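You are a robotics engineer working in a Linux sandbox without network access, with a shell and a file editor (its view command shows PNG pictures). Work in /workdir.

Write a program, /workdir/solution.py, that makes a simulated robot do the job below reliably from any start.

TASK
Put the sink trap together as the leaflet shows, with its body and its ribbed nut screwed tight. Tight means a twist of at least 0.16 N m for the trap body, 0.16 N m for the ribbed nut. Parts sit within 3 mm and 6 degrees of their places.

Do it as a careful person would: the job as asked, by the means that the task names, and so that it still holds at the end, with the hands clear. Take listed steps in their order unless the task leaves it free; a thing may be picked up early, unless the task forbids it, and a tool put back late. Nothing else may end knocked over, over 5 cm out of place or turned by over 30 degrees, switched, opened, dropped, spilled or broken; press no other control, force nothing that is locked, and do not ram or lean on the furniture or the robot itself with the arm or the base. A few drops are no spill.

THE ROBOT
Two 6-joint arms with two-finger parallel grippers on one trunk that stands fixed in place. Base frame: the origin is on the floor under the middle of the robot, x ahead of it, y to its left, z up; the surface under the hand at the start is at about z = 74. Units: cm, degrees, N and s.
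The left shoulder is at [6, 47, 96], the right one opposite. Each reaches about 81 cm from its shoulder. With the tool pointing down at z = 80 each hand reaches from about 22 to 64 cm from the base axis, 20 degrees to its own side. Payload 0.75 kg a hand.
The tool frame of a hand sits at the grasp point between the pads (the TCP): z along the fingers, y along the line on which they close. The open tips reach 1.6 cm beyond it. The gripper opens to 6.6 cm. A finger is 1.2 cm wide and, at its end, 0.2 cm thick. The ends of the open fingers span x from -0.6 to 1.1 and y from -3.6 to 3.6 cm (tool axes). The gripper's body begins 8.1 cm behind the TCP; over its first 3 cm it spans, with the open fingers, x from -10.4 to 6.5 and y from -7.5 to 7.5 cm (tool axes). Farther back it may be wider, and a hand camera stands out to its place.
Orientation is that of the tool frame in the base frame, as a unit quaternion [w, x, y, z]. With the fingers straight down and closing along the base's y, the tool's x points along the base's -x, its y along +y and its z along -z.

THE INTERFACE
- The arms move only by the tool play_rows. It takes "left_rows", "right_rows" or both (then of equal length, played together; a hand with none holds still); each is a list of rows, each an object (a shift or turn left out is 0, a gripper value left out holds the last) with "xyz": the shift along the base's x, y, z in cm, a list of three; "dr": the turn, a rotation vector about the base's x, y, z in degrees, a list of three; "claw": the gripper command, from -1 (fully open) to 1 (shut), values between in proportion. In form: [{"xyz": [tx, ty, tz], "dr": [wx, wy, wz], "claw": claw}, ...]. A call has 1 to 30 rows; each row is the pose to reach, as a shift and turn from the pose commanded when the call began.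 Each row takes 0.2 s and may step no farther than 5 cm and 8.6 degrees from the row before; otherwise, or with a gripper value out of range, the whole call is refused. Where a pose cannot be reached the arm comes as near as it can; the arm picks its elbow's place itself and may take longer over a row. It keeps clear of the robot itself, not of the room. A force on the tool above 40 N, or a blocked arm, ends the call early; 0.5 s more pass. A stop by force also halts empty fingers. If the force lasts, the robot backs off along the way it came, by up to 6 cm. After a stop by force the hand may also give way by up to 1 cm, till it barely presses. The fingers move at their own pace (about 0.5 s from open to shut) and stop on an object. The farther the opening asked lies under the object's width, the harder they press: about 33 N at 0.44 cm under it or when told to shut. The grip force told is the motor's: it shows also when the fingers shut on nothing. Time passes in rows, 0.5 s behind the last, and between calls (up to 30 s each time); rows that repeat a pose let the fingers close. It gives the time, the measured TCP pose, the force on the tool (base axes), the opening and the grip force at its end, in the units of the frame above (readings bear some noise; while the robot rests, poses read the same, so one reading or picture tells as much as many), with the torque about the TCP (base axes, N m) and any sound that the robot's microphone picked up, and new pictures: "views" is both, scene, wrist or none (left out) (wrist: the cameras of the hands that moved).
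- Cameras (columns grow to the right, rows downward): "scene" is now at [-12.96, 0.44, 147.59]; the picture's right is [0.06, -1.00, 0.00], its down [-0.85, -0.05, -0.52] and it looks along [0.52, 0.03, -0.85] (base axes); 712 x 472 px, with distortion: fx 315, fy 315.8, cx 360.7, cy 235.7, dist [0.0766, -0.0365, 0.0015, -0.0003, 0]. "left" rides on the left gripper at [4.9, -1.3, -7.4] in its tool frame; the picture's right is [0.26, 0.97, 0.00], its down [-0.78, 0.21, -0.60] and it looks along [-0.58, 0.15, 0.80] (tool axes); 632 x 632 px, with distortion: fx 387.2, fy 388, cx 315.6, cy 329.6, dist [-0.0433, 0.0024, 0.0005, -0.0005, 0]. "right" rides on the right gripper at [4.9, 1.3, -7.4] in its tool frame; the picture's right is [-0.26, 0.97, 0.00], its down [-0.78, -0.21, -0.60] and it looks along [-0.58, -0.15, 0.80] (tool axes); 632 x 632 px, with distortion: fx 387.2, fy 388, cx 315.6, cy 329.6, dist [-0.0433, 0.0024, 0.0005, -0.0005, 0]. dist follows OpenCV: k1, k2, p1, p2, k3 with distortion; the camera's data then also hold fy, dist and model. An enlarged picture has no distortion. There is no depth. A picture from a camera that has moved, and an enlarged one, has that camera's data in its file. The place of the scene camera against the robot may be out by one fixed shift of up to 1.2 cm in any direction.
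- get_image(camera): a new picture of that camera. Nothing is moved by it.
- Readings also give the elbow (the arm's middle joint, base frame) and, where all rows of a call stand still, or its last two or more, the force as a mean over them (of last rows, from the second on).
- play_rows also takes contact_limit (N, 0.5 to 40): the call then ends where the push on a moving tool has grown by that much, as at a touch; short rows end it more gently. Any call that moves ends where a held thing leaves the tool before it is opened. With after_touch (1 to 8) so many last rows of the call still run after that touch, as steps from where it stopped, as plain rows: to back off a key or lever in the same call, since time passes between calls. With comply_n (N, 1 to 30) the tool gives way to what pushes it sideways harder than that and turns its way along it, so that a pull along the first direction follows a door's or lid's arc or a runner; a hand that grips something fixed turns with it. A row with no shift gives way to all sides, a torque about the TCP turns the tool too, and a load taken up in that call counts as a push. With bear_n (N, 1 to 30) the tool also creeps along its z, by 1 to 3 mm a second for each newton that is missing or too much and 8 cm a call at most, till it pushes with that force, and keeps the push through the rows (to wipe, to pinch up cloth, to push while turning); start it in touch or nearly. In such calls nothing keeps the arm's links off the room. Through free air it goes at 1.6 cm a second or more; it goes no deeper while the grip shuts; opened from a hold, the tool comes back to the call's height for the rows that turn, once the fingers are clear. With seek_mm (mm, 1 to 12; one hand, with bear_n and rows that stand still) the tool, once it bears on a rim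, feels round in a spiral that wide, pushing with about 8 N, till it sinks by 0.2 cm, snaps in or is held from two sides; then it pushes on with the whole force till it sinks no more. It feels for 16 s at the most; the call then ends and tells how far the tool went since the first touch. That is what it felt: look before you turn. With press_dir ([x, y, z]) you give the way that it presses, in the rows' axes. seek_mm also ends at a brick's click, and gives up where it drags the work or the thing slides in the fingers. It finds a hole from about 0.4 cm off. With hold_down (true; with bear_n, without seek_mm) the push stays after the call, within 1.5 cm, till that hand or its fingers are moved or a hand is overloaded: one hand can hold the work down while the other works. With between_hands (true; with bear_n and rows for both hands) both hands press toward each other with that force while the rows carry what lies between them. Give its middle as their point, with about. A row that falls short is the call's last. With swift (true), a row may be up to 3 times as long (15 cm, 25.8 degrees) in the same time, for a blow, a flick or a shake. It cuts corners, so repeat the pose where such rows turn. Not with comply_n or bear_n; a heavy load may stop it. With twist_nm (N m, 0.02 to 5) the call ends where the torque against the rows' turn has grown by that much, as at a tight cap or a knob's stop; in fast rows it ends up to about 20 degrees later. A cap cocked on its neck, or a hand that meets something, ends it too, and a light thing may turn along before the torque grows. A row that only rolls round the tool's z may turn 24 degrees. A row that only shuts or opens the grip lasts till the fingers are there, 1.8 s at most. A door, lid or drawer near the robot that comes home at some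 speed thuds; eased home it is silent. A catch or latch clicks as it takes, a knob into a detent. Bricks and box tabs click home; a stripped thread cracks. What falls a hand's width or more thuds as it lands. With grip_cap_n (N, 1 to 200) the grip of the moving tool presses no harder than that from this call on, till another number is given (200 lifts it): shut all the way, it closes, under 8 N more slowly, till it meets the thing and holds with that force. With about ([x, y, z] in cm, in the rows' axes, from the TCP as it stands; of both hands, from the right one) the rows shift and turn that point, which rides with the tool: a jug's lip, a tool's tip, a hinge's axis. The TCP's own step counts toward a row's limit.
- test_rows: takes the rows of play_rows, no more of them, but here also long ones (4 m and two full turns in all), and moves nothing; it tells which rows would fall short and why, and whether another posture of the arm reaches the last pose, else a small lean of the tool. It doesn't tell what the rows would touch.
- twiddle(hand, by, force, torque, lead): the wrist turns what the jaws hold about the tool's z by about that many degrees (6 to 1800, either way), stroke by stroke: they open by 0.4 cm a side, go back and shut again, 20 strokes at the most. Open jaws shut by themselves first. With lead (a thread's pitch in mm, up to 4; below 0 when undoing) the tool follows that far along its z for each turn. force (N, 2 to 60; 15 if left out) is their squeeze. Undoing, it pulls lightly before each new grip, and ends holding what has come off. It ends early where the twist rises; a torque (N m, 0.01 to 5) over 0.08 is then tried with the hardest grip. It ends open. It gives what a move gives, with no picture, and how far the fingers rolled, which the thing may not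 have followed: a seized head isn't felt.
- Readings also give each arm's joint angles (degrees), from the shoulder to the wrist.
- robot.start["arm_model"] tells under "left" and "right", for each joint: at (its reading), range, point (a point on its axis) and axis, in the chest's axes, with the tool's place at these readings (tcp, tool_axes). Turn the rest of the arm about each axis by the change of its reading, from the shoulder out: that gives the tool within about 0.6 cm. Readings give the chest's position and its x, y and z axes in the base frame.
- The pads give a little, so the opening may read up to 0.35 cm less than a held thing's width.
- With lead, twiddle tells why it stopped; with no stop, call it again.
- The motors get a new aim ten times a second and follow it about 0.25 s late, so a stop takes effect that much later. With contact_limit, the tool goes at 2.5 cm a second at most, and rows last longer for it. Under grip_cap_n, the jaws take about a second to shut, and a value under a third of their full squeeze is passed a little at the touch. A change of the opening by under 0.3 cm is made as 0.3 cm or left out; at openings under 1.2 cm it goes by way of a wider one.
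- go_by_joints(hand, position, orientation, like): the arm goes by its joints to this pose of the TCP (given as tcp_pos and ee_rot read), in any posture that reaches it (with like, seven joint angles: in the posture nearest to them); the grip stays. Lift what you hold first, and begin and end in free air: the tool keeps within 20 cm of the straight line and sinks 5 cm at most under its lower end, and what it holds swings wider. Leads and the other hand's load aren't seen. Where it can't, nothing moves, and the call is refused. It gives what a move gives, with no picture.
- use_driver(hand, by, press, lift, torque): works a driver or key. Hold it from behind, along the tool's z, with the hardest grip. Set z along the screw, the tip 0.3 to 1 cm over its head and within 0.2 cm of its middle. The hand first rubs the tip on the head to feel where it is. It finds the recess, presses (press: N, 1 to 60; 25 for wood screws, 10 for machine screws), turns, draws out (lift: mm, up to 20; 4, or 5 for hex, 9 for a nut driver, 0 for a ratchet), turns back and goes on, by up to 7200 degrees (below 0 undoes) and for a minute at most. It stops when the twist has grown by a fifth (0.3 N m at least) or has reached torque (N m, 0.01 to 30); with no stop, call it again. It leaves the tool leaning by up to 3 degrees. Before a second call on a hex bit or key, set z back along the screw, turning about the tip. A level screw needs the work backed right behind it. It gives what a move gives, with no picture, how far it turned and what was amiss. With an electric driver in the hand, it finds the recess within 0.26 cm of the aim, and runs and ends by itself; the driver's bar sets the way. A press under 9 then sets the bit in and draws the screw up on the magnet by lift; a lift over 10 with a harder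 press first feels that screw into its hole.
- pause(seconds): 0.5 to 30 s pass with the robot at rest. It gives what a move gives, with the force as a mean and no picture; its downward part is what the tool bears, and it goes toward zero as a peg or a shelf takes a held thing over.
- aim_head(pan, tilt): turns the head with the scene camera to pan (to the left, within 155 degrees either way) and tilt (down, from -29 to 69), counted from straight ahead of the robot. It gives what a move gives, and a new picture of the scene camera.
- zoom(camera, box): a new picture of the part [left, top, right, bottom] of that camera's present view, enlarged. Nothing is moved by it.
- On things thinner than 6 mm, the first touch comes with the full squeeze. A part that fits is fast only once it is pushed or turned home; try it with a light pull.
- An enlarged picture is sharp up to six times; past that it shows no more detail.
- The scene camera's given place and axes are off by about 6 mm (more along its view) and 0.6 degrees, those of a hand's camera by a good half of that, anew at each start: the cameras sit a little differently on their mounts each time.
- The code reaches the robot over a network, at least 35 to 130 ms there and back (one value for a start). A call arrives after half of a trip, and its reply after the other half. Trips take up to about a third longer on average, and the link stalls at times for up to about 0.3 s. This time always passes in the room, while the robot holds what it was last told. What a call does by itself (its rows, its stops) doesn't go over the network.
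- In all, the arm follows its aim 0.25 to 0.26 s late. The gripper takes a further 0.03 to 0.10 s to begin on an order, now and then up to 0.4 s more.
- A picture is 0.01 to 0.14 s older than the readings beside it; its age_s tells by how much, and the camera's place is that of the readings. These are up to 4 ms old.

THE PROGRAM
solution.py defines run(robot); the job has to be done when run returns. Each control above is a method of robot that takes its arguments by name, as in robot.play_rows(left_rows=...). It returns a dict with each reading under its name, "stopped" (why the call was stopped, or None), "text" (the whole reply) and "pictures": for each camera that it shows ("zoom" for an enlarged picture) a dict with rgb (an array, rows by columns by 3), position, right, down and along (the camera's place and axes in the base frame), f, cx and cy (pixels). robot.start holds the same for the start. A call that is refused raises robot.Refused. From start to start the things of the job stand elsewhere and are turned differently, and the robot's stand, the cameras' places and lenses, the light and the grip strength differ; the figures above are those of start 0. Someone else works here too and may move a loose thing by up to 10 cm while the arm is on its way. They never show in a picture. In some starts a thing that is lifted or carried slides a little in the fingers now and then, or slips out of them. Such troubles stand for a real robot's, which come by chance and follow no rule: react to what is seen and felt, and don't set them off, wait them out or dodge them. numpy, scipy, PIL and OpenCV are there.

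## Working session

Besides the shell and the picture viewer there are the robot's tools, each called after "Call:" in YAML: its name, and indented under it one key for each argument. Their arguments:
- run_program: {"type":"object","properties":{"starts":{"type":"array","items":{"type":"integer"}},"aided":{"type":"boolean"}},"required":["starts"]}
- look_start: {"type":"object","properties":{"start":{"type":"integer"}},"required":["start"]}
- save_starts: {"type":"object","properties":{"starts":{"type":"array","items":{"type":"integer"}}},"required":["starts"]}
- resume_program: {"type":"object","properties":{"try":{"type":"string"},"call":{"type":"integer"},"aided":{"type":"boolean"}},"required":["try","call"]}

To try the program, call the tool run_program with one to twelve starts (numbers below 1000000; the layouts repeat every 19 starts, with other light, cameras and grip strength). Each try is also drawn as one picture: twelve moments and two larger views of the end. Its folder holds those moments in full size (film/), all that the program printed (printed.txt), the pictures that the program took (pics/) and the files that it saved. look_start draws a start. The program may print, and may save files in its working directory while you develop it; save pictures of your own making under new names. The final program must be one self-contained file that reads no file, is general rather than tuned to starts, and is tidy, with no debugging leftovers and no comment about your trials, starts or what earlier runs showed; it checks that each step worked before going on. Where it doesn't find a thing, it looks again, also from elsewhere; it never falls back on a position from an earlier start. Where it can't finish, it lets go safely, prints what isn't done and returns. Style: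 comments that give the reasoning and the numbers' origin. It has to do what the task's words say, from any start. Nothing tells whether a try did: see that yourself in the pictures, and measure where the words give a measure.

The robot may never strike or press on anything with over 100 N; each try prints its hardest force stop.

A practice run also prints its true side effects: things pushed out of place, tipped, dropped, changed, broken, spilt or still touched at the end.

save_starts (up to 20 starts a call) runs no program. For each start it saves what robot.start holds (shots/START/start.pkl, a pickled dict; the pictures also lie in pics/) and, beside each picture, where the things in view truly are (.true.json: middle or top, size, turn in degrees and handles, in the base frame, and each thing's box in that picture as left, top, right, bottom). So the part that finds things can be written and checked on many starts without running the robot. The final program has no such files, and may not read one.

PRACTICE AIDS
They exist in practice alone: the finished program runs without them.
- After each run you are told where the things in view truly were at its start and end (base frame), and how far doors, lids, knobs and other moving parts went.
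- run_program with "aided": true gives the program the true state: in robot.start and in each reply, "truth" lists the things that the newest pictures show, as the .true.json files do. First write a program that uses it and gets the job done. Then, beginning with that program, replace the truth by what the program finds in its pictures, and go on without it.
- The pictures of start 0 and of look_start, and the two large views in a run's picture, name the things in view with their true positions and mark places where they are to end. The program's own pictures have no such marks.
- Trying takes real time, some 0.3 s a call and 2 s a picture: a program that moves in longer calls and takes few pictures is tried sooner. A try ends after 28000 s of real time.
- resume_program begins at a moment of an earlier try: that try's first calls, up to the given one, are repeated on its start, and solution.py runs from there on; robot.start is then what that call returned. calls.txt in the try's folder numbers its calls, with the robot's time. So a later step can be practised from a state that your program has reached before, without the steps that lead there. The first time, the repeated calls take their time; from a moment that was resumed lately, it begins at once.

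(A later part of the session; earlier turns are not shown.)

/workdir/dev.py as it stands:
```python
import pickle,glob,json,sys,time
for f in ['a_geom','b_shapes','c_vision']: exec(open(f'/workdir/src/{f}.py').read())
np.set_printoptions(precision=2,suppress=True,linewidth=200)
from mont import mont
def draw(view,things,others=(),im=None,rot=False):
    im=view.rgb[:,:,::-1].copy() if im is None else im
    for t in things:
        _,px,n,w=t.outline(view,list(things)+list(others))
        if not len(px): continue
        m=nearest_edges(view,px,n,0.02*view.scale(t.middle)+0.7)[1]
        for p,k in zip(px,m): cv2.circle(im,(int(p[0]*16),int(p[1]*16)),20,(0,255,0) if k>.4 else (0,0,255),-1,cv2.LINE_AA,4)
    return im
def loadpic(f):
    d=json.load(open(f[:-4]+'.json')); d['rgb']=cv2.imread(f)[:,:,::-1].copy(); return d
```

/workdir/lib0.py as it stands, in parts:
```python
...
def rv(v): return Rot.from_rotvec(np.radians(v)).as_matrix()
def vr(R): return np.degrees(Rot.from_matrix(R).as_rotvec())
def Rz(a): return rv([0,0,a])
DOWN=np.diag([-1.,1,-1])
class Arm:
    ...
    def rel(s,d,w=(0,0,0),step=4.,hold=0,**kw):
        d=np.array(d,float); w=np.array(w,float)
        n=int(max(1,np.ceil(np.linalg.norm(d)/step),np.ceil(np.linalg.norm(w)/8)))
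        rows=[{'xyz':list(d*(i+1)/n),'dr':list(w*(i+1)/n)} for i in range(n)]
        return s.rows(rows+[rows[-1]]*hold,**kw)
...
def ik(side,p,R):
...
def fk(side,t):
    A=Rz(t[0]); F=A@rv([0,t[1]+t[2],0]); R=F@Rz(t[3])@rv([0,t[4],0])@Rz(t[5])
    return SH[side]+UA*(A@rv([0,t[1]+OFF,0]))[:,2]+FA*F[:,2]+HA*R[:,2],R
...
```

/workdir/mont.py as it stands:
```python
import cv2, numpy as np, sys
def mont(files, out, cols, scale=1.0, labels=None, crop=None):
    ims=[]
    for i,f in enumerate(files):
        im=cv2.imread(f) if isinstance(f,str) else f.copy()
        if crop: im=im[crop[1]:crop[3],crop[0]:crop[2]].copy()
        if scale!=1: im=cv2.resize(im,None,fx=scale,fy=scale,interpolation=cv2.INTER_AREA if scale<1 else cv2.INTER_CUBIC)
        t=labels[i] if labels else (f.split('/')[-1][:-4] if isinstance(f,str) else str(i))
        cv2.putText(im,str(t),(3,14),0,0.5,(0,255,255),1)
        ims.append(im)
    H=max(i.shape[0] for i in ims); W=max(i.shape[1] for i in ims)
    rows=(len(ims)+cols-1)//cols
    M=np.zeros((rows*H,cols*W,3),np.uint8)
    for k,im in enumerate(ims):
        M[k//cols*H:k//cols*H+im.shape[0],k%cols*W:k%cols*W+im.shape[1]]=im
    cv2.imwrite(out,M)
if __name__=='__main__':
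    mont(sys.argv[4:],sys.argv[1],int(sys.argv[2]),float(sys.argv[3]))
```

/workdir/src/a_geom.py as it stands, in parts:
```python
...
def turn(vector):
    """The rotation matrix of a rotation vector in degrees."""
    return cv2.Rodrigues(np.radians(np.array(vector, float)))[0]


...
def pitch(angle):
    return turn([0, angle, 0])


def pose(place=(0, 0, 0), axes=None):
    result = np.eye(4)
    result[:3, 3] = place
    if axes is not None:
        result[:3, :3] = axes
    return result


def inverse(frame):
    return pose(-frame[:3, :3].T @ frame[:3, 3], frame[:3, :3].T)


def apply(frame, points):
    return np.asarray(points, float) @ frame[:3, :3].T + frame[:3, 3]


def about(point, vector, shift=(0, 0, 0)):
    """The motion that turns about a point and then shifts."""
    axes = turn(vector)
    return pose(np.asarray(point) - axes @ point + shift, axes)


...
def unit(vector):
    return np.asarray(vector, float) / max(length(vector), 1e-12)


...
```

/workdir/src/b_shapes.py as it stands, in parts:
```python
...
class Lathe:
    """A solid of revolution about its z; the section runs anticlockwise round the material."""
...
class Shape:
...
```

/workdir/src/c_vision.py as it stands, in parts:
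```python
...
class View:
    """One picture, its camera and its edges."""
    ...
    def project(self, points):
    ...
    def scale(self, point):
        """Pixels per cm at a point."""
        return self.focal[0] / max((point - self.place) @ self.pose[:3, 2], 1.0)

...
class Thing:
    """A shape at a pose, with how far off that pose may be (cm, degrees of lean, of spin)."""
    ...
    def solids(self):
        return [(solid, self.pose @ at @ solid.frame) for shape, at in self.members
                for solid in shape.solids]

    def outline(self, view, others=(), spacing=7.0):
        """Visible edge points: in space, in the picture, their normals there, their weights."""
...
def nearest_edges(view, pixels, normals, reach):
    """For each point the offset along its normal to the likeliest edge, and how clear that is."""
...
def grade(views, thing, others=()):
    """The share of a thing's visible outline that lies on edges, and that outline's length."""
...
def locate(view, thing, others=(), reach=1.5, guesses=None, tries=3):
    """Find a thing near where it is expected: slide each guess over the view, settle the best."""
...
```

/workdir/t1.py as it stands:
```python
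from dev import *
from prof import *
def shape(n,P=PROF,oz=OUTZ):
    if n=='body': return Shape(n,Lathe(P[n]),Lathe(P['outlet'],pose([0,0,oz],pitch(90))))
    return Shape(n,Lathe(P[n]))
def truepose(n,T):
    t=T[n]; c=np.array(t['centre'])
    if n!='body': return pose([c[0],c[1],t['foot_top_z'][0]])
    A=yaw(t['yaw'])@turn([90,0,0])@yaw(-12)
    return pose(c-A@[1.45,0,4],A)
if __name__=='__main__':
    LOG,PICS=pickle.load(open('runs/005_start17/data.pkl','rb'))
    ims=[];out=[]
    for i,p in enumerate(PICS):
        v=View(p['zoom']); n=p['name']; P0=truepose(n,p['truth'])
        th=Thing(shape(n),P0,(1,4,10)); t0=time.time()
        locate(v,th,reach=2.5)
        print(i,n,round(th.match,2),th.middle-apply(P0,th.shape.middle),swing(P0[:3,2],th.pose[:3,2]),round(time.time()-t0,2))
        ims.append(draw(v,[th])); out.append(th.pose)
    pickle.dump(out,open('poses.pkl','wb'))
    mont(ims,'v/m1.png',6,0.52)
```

View /workdir/v/m1.png

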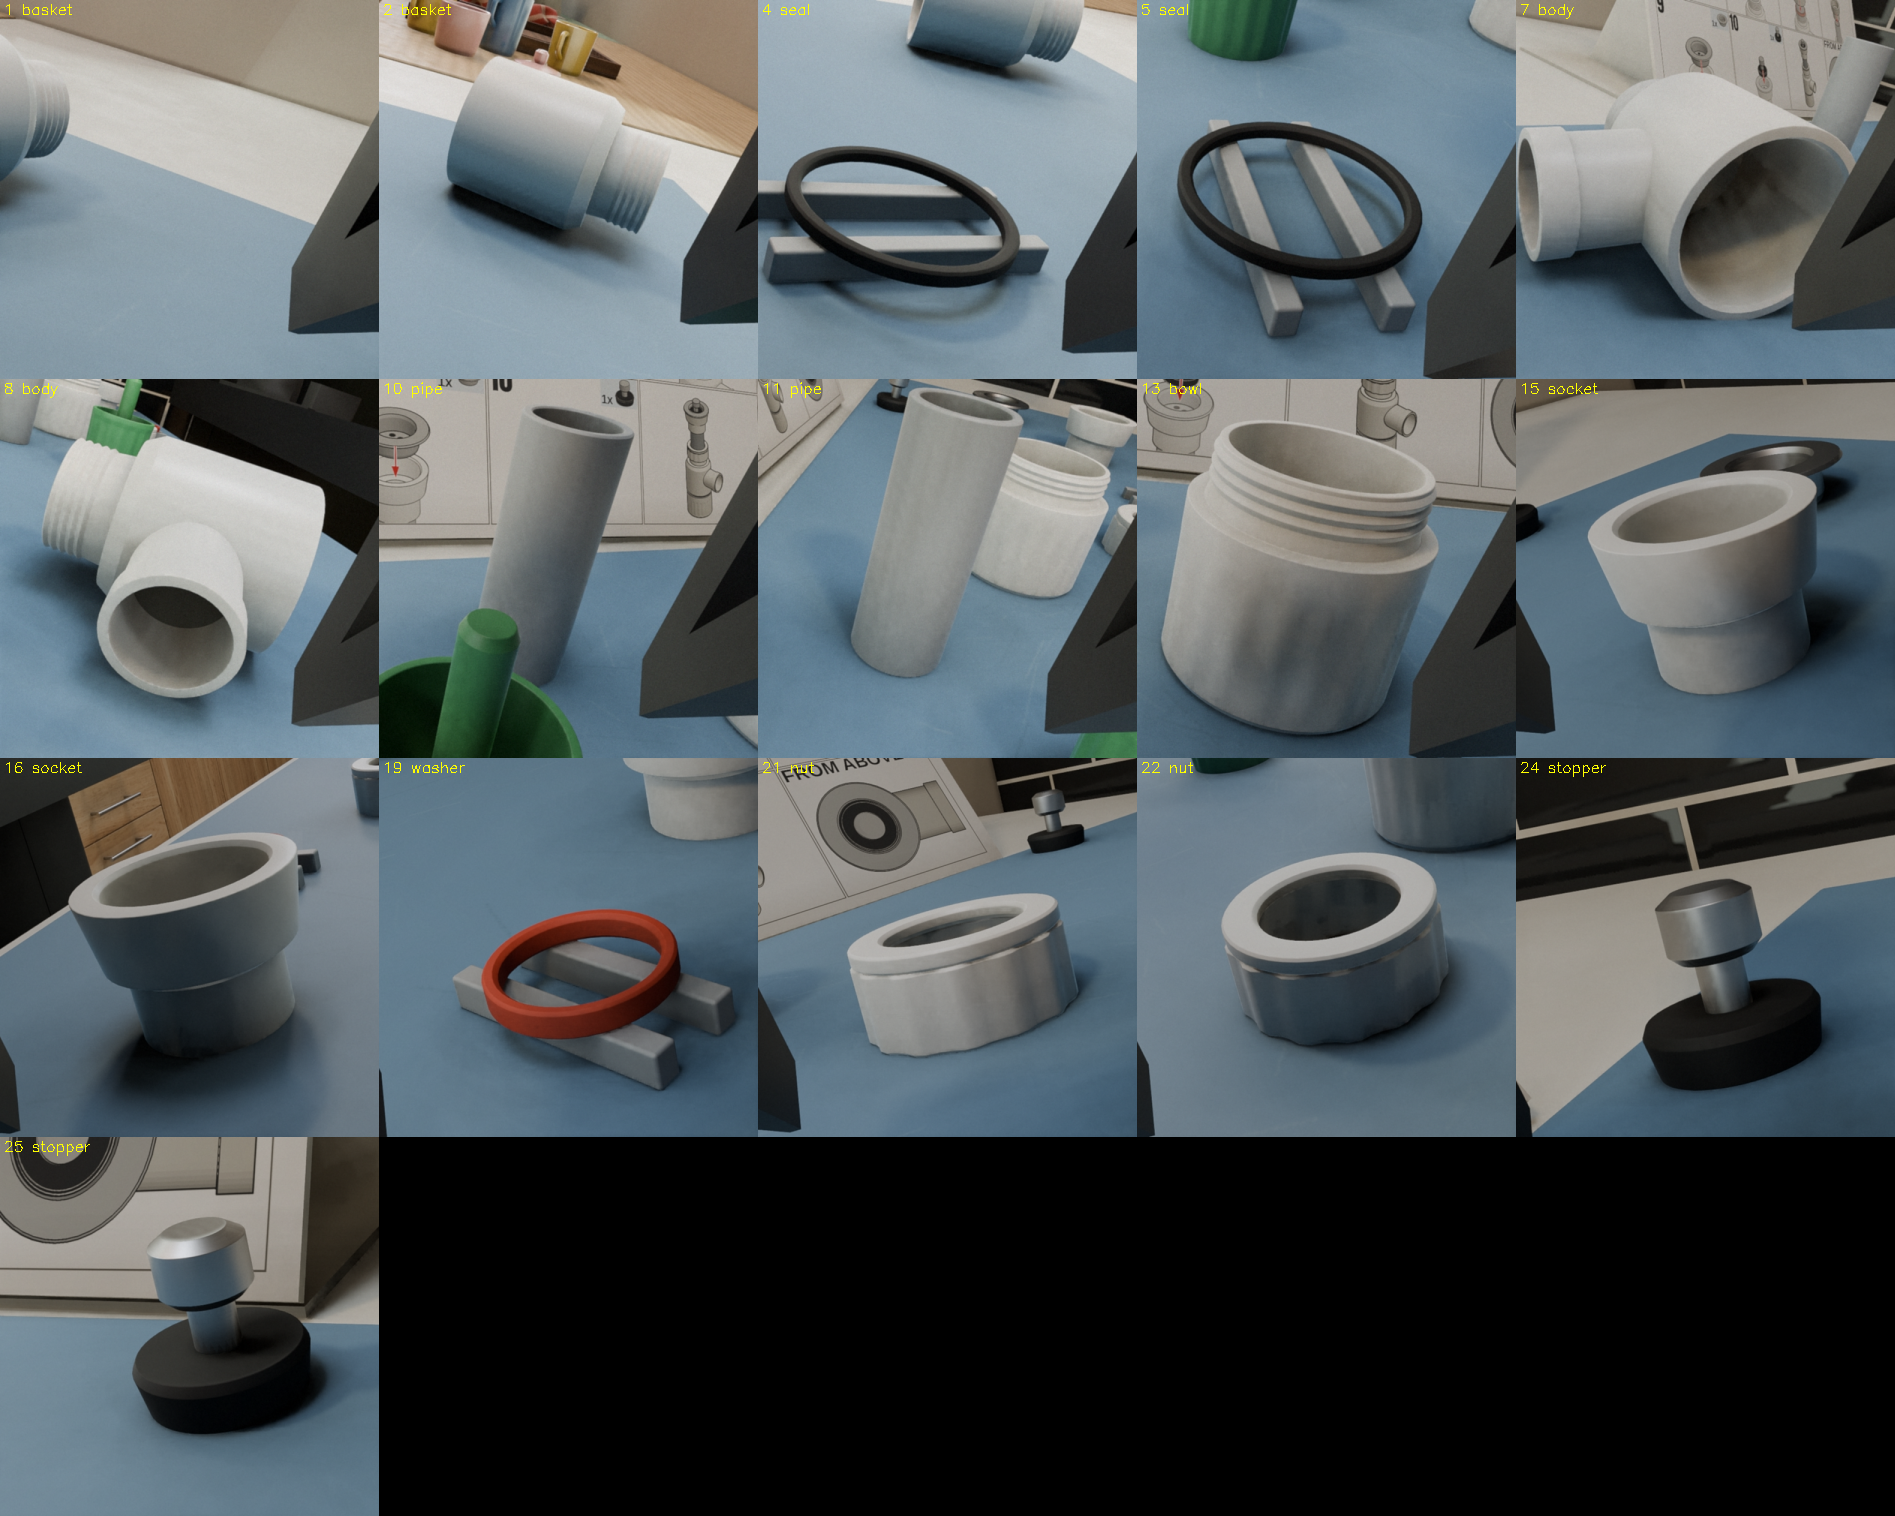

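View /workdir/v/m2.png

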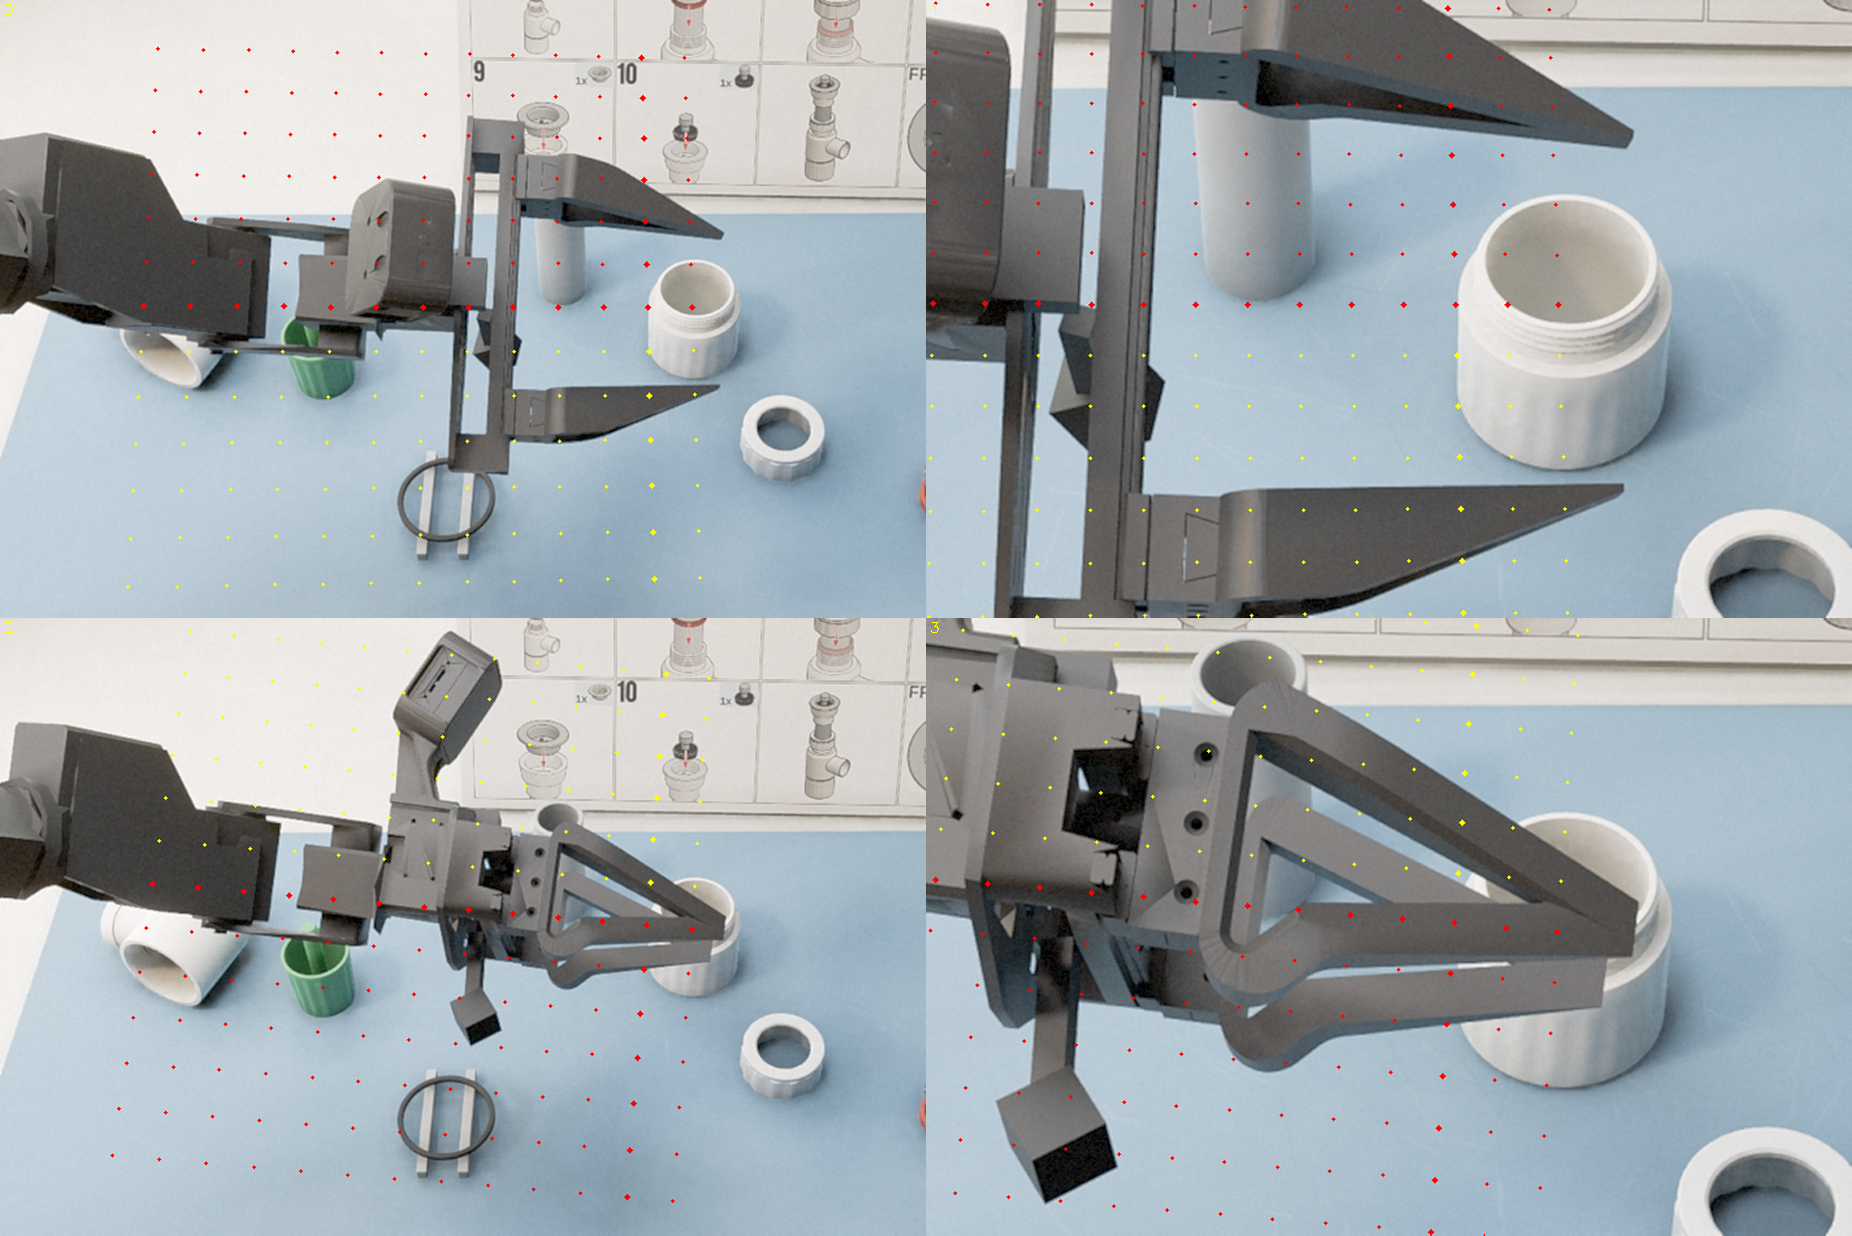

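```bash
cd /workdir; sed -i '/self.index = \[\]/d' src/b_shapes.py; cat > prof.py <<'EOF'
PROF=dict(
bowl=[(0,0),(2.8,0),(2.87,.15),(2.87,3.6),(2.9,4.0),(2.36,4.0),(2.36,4.65),(2.48,4.75),(2.48,5.42),(2.37,5.6),(2.2,5.6),(2.2,.3),(0,.3)],
basket=[(0,0),(1.8,0),(2.1,4.2),(1.9,4.2),(1.6,.2),(.5,.2),(.5,6.65),(.38,6.8),(0,6.8)],
seal=[(2.6,0),(2.8,0),(2.9,.11),(2.9,.29),(2.8,.4),(2.6,.4),(2.51,.29),(2.51,.11)],
body=[(2.6,0),(2.93,0),(2.93,5.2),(2.55,5.8),(1.85,5.8),(1.85,6.5),(1.97,6.6),(1.97,7.85),(1.88,8.0),(1.68,8.0),(1.68,5.0),(2.6,5.0)],
outlet=[(1.4,2.3),(1.65,2.3),(1.65,5.0),(1.75,5.0),(1.75,5.9),(1.4,5.9)],
pipe=[(1.31,0),(1.52,0),(1.6,.1),(1.6,8.4),(1.52,8.5),(1.31,8.5)],
washer=[(1.7,0),(1.87,0),(1.95,.1),(1.95,.5),(1.87,.6),(1.7,.6),(1.62,.5),(1.62,.1)],
nut=[(2.1,0),(2.45,0),(2.45,1.75),(2.4,1.85),(2.4,2.2),(1.7,2.2),(1.7,1.9),(2.1,1.9)],
socket=[(1.65,0),(2.0,0),(2.0,2.0),(2.5,2.0),(2.8,4.0),(2.2,4.0),(2.05,3.85),(2.05,2.2),(1.3,2.2),(1.3,1.8),(1.65,1.8)],
grid=[(0,0),(2.0,0),(2.0,1.5),(3.0,1.5),(3.0,1.65),(1.9,1.8),(1.75,1.65),(1.75,.3),(0,.3)],
stopper=[(0,0),(1.55,0),(1.7,.8),(1.6,.95),(.45,.95),(.45,1.95),(.9,2.1),(.9,3.05),(.6,3.3),(0,3.3)],
)
OUTZ=3.2
EOF
cat > t2.py <<'EOF'
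from t1 import *
import copy
ALL=pickle.load(open('runs/005_start17/data.pkl','rb'))[1]+pickle.load(open('runs/006_start13/data.pkl','rb'))[1]
def refine(n):
    P={k:[list(x) for x in v] for k,v in PROF.items()}; oz=OUTZ
    keys=[n]+(['outlet'] if n=='body' else [])
    H=max(z for r,z in P[n])
    par=[]
    for k in keys:
        for c in (0,1):
            for val in sorted(set(x[c] for x in P[k])):
                if val==0: continue
                par.append((k,c,[i for i,x in enumerate(P[k]) if x[c]==val],val))
    data=[]
    for p in ALL:
        if p['name']!=n: continue
        v=View(p['zoom']); th=Thing(shape(n),truepose(n,p['truth']),(1,4,10)); locate(v,th,reach=2.5)
        if th.match>0.35: data.append((v,th,p))
    NP=len(par)+1
    for it,reach in enumerate([.15,.12,.1,.08,.06,.05,.04,.03,.03,.03]):
        A=np.zeros((NP+6*len(data),)*2); b=np.zeros(len(A))
        for j,(v,th,p) in enumerate(data):
            th.shape=shape(n,P,oz); th.members=[(th.shape,np.eye(4))]
            pts,px,nr,w=th.outline(v); sc=v.scale(th.middle)
            miss,mer=nearest_edges(v,px,nr,max(1,reach*sc))
            sl=np.stack([((v.project(pts+0.01*a)-px)*nr).sum(1) for a in np.eye(3)],1)/.01
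            J=np.zeros((len(pts),len(A))); J[:,NP+6*j:NP+6*j+6]=np.c_[sl,np.radians(np.cross(pts-th.middle,sl))]
            for m,pt in enumerate(pts):
                best=(9,)
                for k,(s,at) in zip(keys,th.solids()):
                    l=apply(inverse(at),pt); q=np.array([np.hypot(l[0],l[1]),l[2]]); d=s.end-s.start
                    f=np.clip(((q-s.start)*d).sum(1)/(d*d).sum(1),0,1); e=np.linalg.norm(s.start+f[:,None]*d-q,axis=1); i=e.argmin()
                    if e[i]<best[0]: best=(e[i],k,i,f[i],at,l,len(d))
                _,k,i,f,at,l,N=best; dirs=[at[:3,:3]@unit([l[0],l[1],0]),at[:3,2]]
                for a,(kk,c,idx,val) in enumerate(par):
                    if kk==k: J[m,a]=((1-f)*(i in idx)+f*((i+1)%N in idx))*(sl[m]@dirs[c])
                if k=='outlet': J[m,NP-1]=sl[m]@th.pose[:3,2]
            noise=.01*sc+.5; W=w*mer/noise**2/(1+(miss/(noise*1.5*max(1,reach/.05)))**2)
            A+=J.T@(J*W[:,None]); b+=J.T@(W*miss)
            A[NP+6*j:NP+6*j+6,NP+6*j:NP+6*j+6]+=np.diag([1,1,1,.1,.1,.1])
        Rm=max(r for r,z in PROF[n])
        for a,(k,c,idx,val) in enumerate(par):
            s=0.004 if (k==n and c==1 and val==H and H>3) else 0.008 if (k==n and ((c==0 and val==Rm) or (c==1 and val==H))) else .08
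            if n=='body' and val==Rm: s=.05
            A[a,a]+=1/s**2; b[a]+=(val-P[k][idx[0]][c])/s**2
        A[NP-1,NP-1]+=10
        x=np.linalg.solve(A,b)
        for a,(k,c,idx,val) in enumerate(par):
            for i in idx: P[k][i][c]+=x[a]
        oz+=x[NP-1]
        for j,(v,th,p) in enumerate(data):
            s=x[NP+6*j:NP+6*j+6]; th.pose=about(th.middle,s[3:],s[:3])@th.pose
    for k in keys: print(f"{k}=[{','.join('(%.2f,%.2f)'%tuple(x) for x in P[k])}],")
    if n=='body': print('#oz',oz)
    print('#',[round(grade([v],th),2) for v,th,p in data])
    return data
ims=[]
for n in PROF:
    if n=='outlet': continue
    d=refine(n)
    if n in ('body','bowl','socket','grid'): ims+=[draw(v,[th]) for v,th,p in d if p['side']!='scene'][-3:]
    if n=='body':
        for v,th,p in d: print('#',p['side'],(yaw(-p['truth']['body']['yaw'])@th.pose[:3,:3]).T.ravel())
mont(ims,'v/m1.png',4,0.75)
EOF
python3 t2.py
```

```text
bowl=[(0.00,0.00),(2.77,0.00),(2.90,0.18),(2.90,3.60),(2.90,4.19),(2.50,4.19),(2.50,4.65),(2.49,4.75),(2.49,5.38),(2.40,5.60),(2.20,5.60),(2.20,0.37),(0.00,0.37)],
# [np.float64(0.85), np.float64(0.75), np.float64(0.84), np.float64(0.75)]
basket=[(0.00,0.00),(1.88,0.00),(2.10,4.29),(1.90,4.29),(1.69,0.24),(0.50,0.24),(0.50,6.73),(0.36,6.80),(0.00,6.80)],
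# [np.float64(0.8), np.float64(0.82), np.float64(0.69), np.float64(0.3)]
seal=[(2.63,0.00),(2.85,0.00),(2.90,0.06),(2.90,0.32),(2.85,0.39),(2.63,0.39),(2.56,0.32),(2.56,0.06)],
# [np.float64(0.92), np.float64(0.87), np.float64(0.8), np.float64(0.91), np.float64(0.91)]
body=[(2.66,0.00),(2.95,0.00),(2.95,5.20),(2.60,5.79),(1.96,5.79),(1.96,6.61),(1.98,6.64),(1.98,7.96),(1.92,8.00),(1.65,8.00),(1.65,5.25),(2.66,5.25)],
outlet=[(1.54,2.40),(1.70,2.40),(1.70,4.81),(1.85,4.81),(1.85,5.80),(1.54,5.80)],
#oz 3.2025105250813235
# [np.float64(0.78), np.float64(0.82), np.float64(0.71), np.float64(0.81), np.float64(0.79), np.float64(0.65), np.float64(0.64), np.float64(0.66)]
# left [ 0.98  0.01 -0.18  0.18  0.03  0.98  0.02 -1.    0.03]
# left [ 0.98  0.01 -0.18  0.18  0.02  0.98  0.02 -1.    0.02]
# left [ 0.98  0.03 -0.17  0.17  0.01  0.98  0.03 -1.    0.01]
# left [ 0.98  0.01 -0.18  0.18  0.03  0.98  0.01 -1.    0.03]
# left [ 0.99  0.01 -0.17  0.17  0.03  0.99  0.02 -1.    0.03]
# scene [ 0.98 -0.01 -0.19  0.19  0.01  0.98 -0.01 -1.    0.02]
# left [ 0.97  0.08 -0.21  0.21  0.02  0.98  0.08 -1.    0.  ]
# left [ 0.98  0.06 -0.21  0.21  0.02  0.98  0.06 -1.    0.01]
pipe=[(1.30,0.00),(1.59,0.00),(1.61,0.03),(1.61,8.41),(1.59,8.50),(1.30,8.50)],
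# [np.float64(0.89), np.float64(0.87), np.float64(0.76), np.float64(0.53), np.float64(0.74)]
washer=[(1.72,0.00),(1.90,0.00),(1.95,0.07),(1.95,0.49),(1.90,0.60),(1.72,0.60),(1.63,0.49),(1.63,0.07)],
# [np.float64(0.92), np.float64(0.9), np.float64(0.83), np.float64(0.87)]
nut=[(2.10,0.00),(2.46,0.00),(2.46,1.75),(2.45,1.85),(2.45,2.19),(1.66,2.19),(1.66,1.92),(2.10,1.92)],
# [np.float64(0.76), np.float64(0.79), np.float64(0.72), np.float64(0.74)]
socket=[(1.72,0.00),(2.01,0.00),(2.01,2.08),(2.50,2.08),(2.80,4.00),(2.22,4.00),(2.10,3.85),(2.10,2.11),(1.30,2.11),(1.30,1.82),(1.72,1.82)],
# [np.float64(0.88), np.float64(0.86), np.float64(0.79), np.float64(0.84), np.float64(0.83)]
grid=[(0.00,0.00),(1.98,0.00),(1.98,1.61),(3.00,1.61),(3.00,1.61),(1.86,1.80),(1.74,1.61),(1.74,0.26),(0.00,0.26)],
# [np.float64(0.8), np.float64(0.8), np.float64(0.7)]
stopper=[(0.00,0.00),(1.55,0.00),(1.70,0.79),(1.60,0.99),(0.45,0.99),(0.45,1.89),(0.90,2.18),(0.90,3.09),(0.60,3.30),(0.00,3.30)],
# [np.float64(0.8), np.float64(0.91), np.float64(0.53), np.float64(0.86), np.float64(0.82)]
```

View /workdir/v/m1.png

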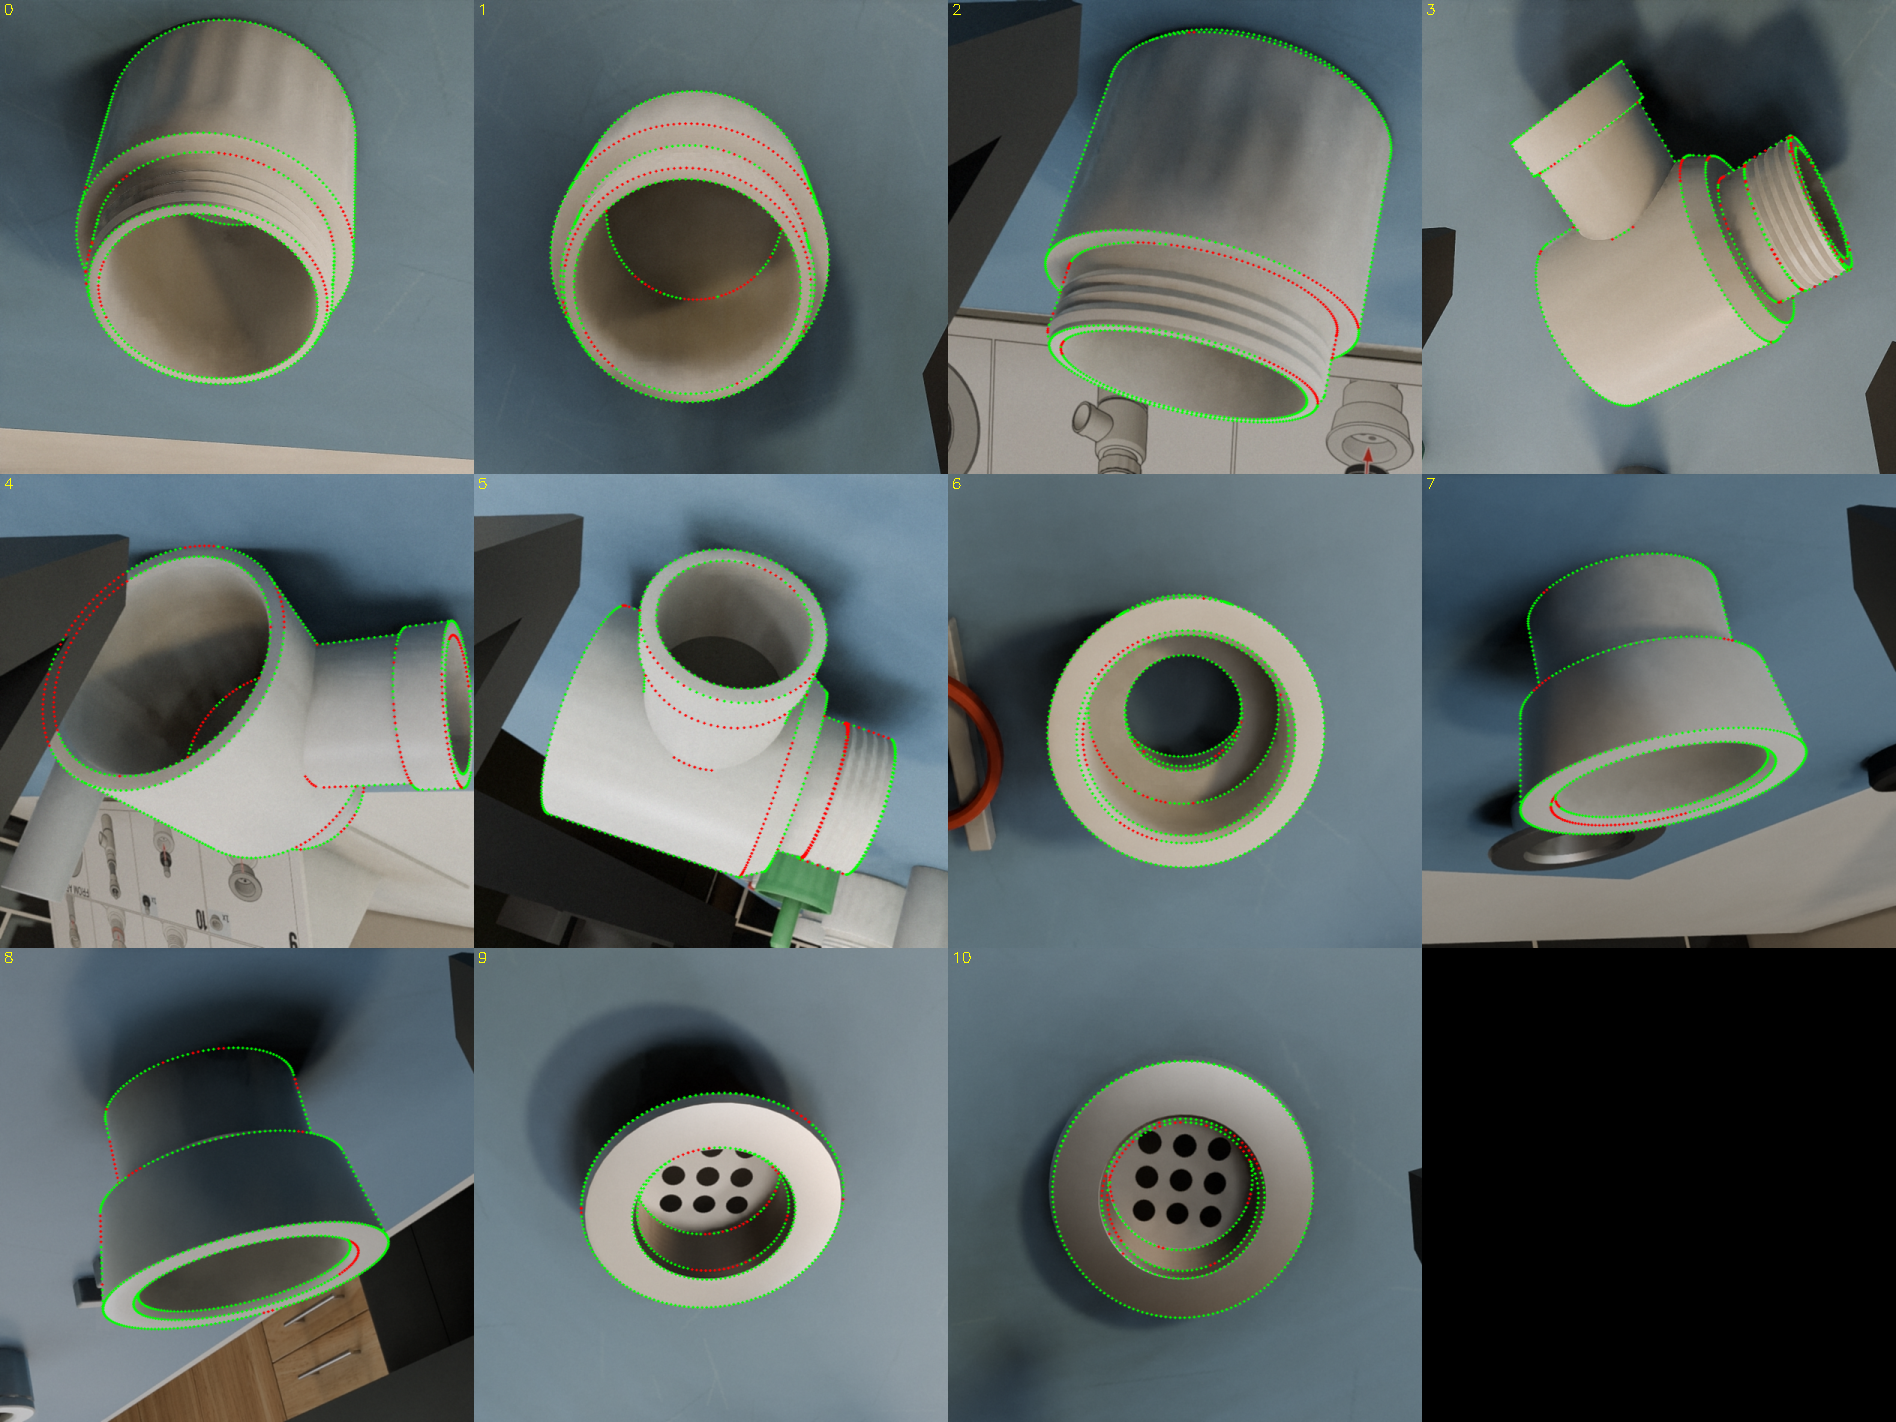

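```bash
cd /workdir; cat >> src/b_shapes.py <<'EOF'


# The sections were measured by fitting them to enlarged pictures of each part.
OUTLET_HEIGHT, OUTLET_REACH = 3.2, 5.8
BOWL = Shape("bowl", Lathe([(0, 0), (2.77, 0), (2.9, 0.18), (2.9, 4.2), (2.5, 4.2), (2.5, 5.4),
                            (2.4, 5.6), (2.2, 5.6), (2.2, 0.35), (0, 0.35)], faint=(4, 5, 8)))
BASKET = Shape("basket", Lathe([(0, 0), (1.88, 0), (2.1, 4.3), (1.9, 4.3), (1.7, 0.25), (0.5, 0.25),
                                (0.5, 6.7), (0.36, 6.8), (0, 6.8)], faint=(4, 5)))
SEAL = Shape("seal", Lathe([(2.63, 0), (2.84, 0), (2.9, 0.07), (2.9, 0.32), (2.84, 0.4), (2.63, 0.4),
                            (2.56, 0.32), (2.56, 0.07)], faint=range(8)))
BODY = Shape("body", Lathe([(2.66, 0), (2.95, 0), (2.95, 5.2), (2.6, 5.8), (1.97, 5.8), (1.97, 7.94),
                            (1.92, 8), (1.65, 8), (1.65, 5.25), (2.66, 5.25)], faint=(5, 8, 9)),
             Lathe([(1.54, 2.7), (1.7, 2.7), (1.7, 4.8), (1.85, 4.8), (1.85, OUTLET_REACH),
                    (1.54, OUTLET_REACH)], pose([0, 0, OUTLET_HEIGHT], pitch(90)), faint=(0, 1, 2)))
PIPE = Shape("pipe", Lathe([(1.3, 0), (1.6, 0), (1.6, 8.5), (1.3, 8.5)]))
WASHER = Shape("washer", Lathe([(1.72, 0), (1.9, 0), (1.95, 0.08), (1.95, 0.5), (1.9, 0.6), (1.72, 0.6),
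                                (1.64, 0.5), (1.64, 0.08)], faint=range(8)))
NUT = Shape("nut", Lathe([(2.1, 0), (2.46, 0), (2.46, 2.2), (1.66, 2.2), (1.66, 1.92), (2.1, 1.92)]))
SOCKET = Shape("socket", Lathe([(1.7, 0), (2, 0), (2, 2.08), (2.5, 2.08), (2.8, 4), (2.22, 4), (2.1, 3.85),
                                (2.1, 2.1), (1.3, 2.1), (1.3, 1.8), (1.7, 1.8)], faint=(6,)))
GRID = Shape("grid", Lathe([(0, 0), (2, 0), (2, 1.5), (3, 1.5), (3, 1.68), (1.87, 1.8), (1.75, 1.62),
                            (1.75, 0.25), (0, 0.25)]))
STOPPER = Shape("stopper", Lathe([(0, 0), (1.55, 0), (1.7, 0.8), (1.6, 1), (0.45, 1), (0.45, 1.9),
                                  (0.9, 2.18), (0.9, 3.1), (0.6, 3.3), (0, 3.3)], faint=(2, 4)))
PARTS = (BOWL, BASKET, SEAL, BODY, PIPE, WASHER, NUT, SOCKET, GRID, STOPPER)     # the leaflet's order
EOF
cat lib0.py > solution.py; cat >> solution.py <<'EOF'
LOG=[]
class CArm(Arm):
    def __init__(s,robot,side):
        super().__init__(robot,side); s.cp=s.p.copy(); s.cR=s.R.copy()
    def to(s,p,R,tag='',**kw):
        r=s.rel(np.array(p)-s.cp,vr(R@s.cR.T),**kw); s.cp=np.array(p,float); s.cR=R
        LOG.append(dict(tag=tag,side=s.side,cp=s.cp,cR=R,p=s.p,R=s.R,q=s.q,f=s.f,t=s.t,pic=r['pictures'].get(s.side)))
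        return r
def run(robot):
    T={t['name'].split()[-1]:t for t in robot.start['truth']}
    L=CArm(robot,'left'); R=CArm(robot,'right')
    L.to([30,30,100],DOWN); R.to([30,-30,100],DOWN)
    T.update({t['name'].split()[-1]:t for t in robot.get_image(camera='scene')['truth']})
    A=R
    p0=np.array([33,-6,90.]); t0=ik('right',p0,DOWN); A.to(p0,DOWN)
    for j in range(6):
        st=[.25,.3,.3,.5,.5,.5][j]
        for k in [-8,0,1,2,3,4,3,2,1,0,-1,-2,-3,-4,8,0]:
            t=t0.copy(); t[j]+=k*st
            first=k==0 and LOG[-1]['tag'] in ((j,-8),(j,8))
            A.to(*fk('right',t),tag=(j,k),**({'views':'wrist'} if first else {}))
    for p,Rm in [(p0,Rz(60)@DOWN),(p0,Rz(-60)@DOWN),(p0,Rz(120)@DOWN),(p0+[0,0,10],DOWN),(p0+[0,-20,0],DOWN),(p0+[8,-20,0],Rz(60)@DOWN),(p0+[5,0,0],Rz(40)@rv([0,-30,0])@DOWN),(p0,DOWN)]:
        A.to(p,Rm,tag='post',views='wrist')
    T.update({t['name'].split()[-1]:t for t in robot.get_image(camera='scene')['truth']})
    pickle.dump((LOG,T),open('data.pkl','wb'))
EOF
```

```text
(no output)
```

Call:
run_program:
  starts: [0,1,26,30]
  aided: true

```text
start 0: the program ran to its end; ended at 105 s after 109 calls; force stops 0; side effects: none; picture: runs/007_start0/film.png
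truly, at the start (base frame, cm): dirt basket middle [37.0, 23.5, 78.2], turned -110.0 degrees; trap seal middle [29.5, 11.5, 75.8], turned -90.0 degrees; inlet pipe middle [50.6, 2.9, 79.0], turned 33.0 degrees; pipe washer middle [29.5, -18.5, 75.9], turned -90.0 degrees; waste socket middle [49.8, -4.6, 76.8], turned 69.0 degrees; waste grid middle [39.1, -20.7, 75.7], turned 122.0 degrees; waste stopper middle [40.8, -41.9, 76.4], turned 60.0 degrees; trap body middle [37.2, 7.7, 77.4], turned -85.0 degrees; ribbed nut middle [48.6, -31.0, 75.9], turned 177.0 degrees; trap bowl middle [42.0, -3.5, 77.6], turned -90.0 degrees; prep board middle [38.0, -3.5, 74.8], turned -90.0 degrees; leaflet middle [67.9, 5.2, 87.3], turned -92.0 degrees
truly, at the end (base frame, cm): dirt basket middle [37.0, 23.5, 78.2], turned -110.0 degrees; trap seal middle [29.5, 11.5, 75.8], turned -90.0 degrees; inlet pipe middle [50.6, 2.9, 79.0], turned 33.0 degrees; pipe washer middle [29.5, -18.5, 75.9], turned -90.0 degrees; waste socket middle [49.8, -4.6, 76.8], turned 69.0 degrees; waste grid middle [39.1, -20.7, 75.7], turned 122.0 degrees; waste stopper middle [40.8, -41.9, 76.4], turned 60.0 degrees; trap body middle [37.2, 7.7, 77.4], turned -85.0 degrees; ribbed nut middle [48.6, -31.0, 75.9], turned 177.0 degrees; trap bowl middle [42.0, -3.5, 77.6], turned -90.0 degrees; prep board middle [38.0, -3.5, 74.8], turned -90.0 degrees; leaflet middle [67.9, 5.2, 87.3], turned -92.0 degrees

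start 1: the program ran to its end; ended at 106 s after 109 calls; force stops 0; side effects: none; picture: runs/007_start1/film.png
truly, at the start (base frame, cm): dirt basket middle [45.5, 9.1, 78.2], turned 125.0 degrees; trap seal middle [29.5, 16.5, 75.8], turned -90.0 degrees; inlet pipe middle [51.0, 40.2, 79.0], turned 58.0 degrees; pipe washer middle [29.5, -13.5, 75.9], turned -90.0 degrees; waste socket middle [52.3, -27.9, 76.8], turned -42.0 degrees; waste grid middle [30.1, 0.6, 75.7], turned -37.0 degrees; waste stopper middle [30.3, -20.6, 76.4], turned 95.0 degrees; trap body middle [49.1, 17.2, 77.4], turned 6.0 degrees; ribbed nut middle [28.4, -29.5, 75.9], turned 14.0 degrees; trap bowl middle [42.0, 1.5, 77.6], turned -90.0 degrees; prep board middle [38.0, 1.5, 74.8], turned -90.0 degrees; leaflet middle [68.3, 0.1, 87.3], turned -98.0 degrees
truly, at the end (base frame, cm): dirt basket middle [45.5, 9.1, 78.2], turned 125.0 degrees; trap seal middle [29.5, 16.5, 75.8], turned -90.0 degrees; inlet pipe middle [51.0, 40.2, 79.0], turned 58.0 degrees; pipe washer middle [29.5, -13.5, 75.9], turned -90.0 degrees; waste socket middle [52.3, -27.9, 76.8], turned -42.0 degrees; waste grid middle [30.1, 0.6, 75.7], turned -37.0 degrees; waste stopper middle [30.3, -20.6, 76.4], turned 95.0 degrees; trap body middle [49.1, 17.2, 77.4], turned 6.0 degrees; ribbed nut middle [28.4, -29.5, 75.9], turned 14.0 degrees; trap bowl middle [42.0, 1.5, 77.6], turned -90.0 degrees; prep board middle [38.0, 1.5, 74.8], turned -90.0 degrees; leaflet middle [68.3, 0.1, 87.3], turned -98.0 degrees

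start 26: the program ran to its end; ended at 108 s after 109 calls; force stops 0; side effects: none; picture: runs/007_start26/film.png
truly, at the start (base frame, cm): dirt basket middle [42.5, 31.5, 78.2], turned -172.0 degrees; trap seal middle [29.5, 16.5, 75.8], turned -90.0 degrees; inlet pipe middle [31.1, 6.2, 79.0], turned -109.0 degrees; pipe washer middle [29.5, -13.5, 75.9], turned -90.0 degrees; waste socket middle [41.6, -7.5, 76.8], turned -117.0 degrees; waste grid middle [46.1, -27.4, 75.7], turned -132.0 degrees; waste stopper middle [34.8, -24.7, 76.4], turned -126.0 degrees; trap body middle [51.2, 38.6, 77.4], turned 83.0 degrees; ribbed nut middle [30.3, -39.1, 75.9], turned 147.0 degrees; trap bowl middle [42.0, 1.5, 77.6], turned -90.0 degrees; prep board middle [38.0, 1.5, 74.8], turned -90.0 degrees; leaflet middle [66.5, -8.0, 87.3], turned -92.0 degrees
truly, at the end (base frame, cm): dirt basket middle [42.5, 31.5, 78.2], turned -172.0 degrees; trap seal middle [29.5, 16.5, 75.8], turned -90.0 degrees; inlet pipe middle [31.1, 6.2, 79.0], turned -109.0 degrees; pipe washer middle [29.5, -13.5, 75.9], turned -90.0 degrees; waste socket middle [41.6, -7.5, 76.8], turned -117.0 degrees; waste grid middle [46.1, -27.4, 75.7], turned -132.0 degrees; waste stopper middle [34.8, -24.7, 76.4], turned -126.0 degrees; trap body middle [51.2, 38.6, 77.4], turned 83.0 degrees; ribbed nut middle [30.3, -39.1, 75.9], turned 147.0 degrees; trap bowl middle [42.0, 1.5, 77.6], turned -90.0 degrees; prep board middle [38.0, 1.5, 74.8], turned -90.0 degrees; leaflet middle [66.5, -8.0, 87.3], turned -92.0 degrees

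start 30: the program ran to its end; ended at 104 s after 109 calls; force stops 0; side effects: none; picture: runs/007_start30/film.png
truly, at the start (base frame, cm): dirt basket middle [30.4, 18.8, 78.2], turned 14.0 degrees; trap seal middle [29.5, 11.5, 75.8], turned -90.0 degrees; inlet pipe middle [45.9, 7.8, 79.0], turned 69.0 degrees; pipe washer middle [29.5, -18.5, 75.9], turned -90.0 degrees; waste socket middle [45.2, -11.8, 76.8], turned 132.0 degrees; waste grid middle [34.3, -1.3, 75.7], turned 8.0 degrees; waste stopper middle [41.4, -22.5, 76.4], turned -151.0 degrees; trap body middle [55.7, 30.0, 77.2], turned 23.0 degrees; ribbed nut middle [35.0, -31.3, 75.9], turned -108.0 degrees; trap bowl middle [42.0, -3.5, 77.6], turned -90.0 degrees; prep board middle [38.0, -3.5, 74.8], turned -90.0 degrees; leaflet middle [69.1, -2.8, 87.3], turned -93.0 degrees
truly, at the end (base frame, cm): dirt basket middle [30.4, 18.8, 78.2], turned 14.0 degrees; trap seal middle [29.5, 11.5, 75.8], turned -90.0 degrees; inlet pipe middle [45.9, 7.8, 79.0], turned 69.0 degrees; pipe washer middle [29.5, -18.5, 75.9], turned -90.0 degrees; waste socket middle [45.2, -11.8, 76.8], turned 132.0 degrees; waste grid middle [34.3, -1.3, 75.7], turned 8.0 degrees; waste stopper middle [41.4, -22.5, 76.4], turned -151.0 degrees; trap body middle [55.7, 30.0, 77.2], turned 23.0 degrees; ribbed nut middle [35.0, -31.3, 75.9], turned -108.0 degrees; trap bowl middle [42.0, -3.5, 77.6], turned -90.0 degrees; prep board middle [38.0, -3.5, 74.8], turned -90.0 degrees; leaflet middle [69.1, -2.8, 87.3], turned -93.0 degrees
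```

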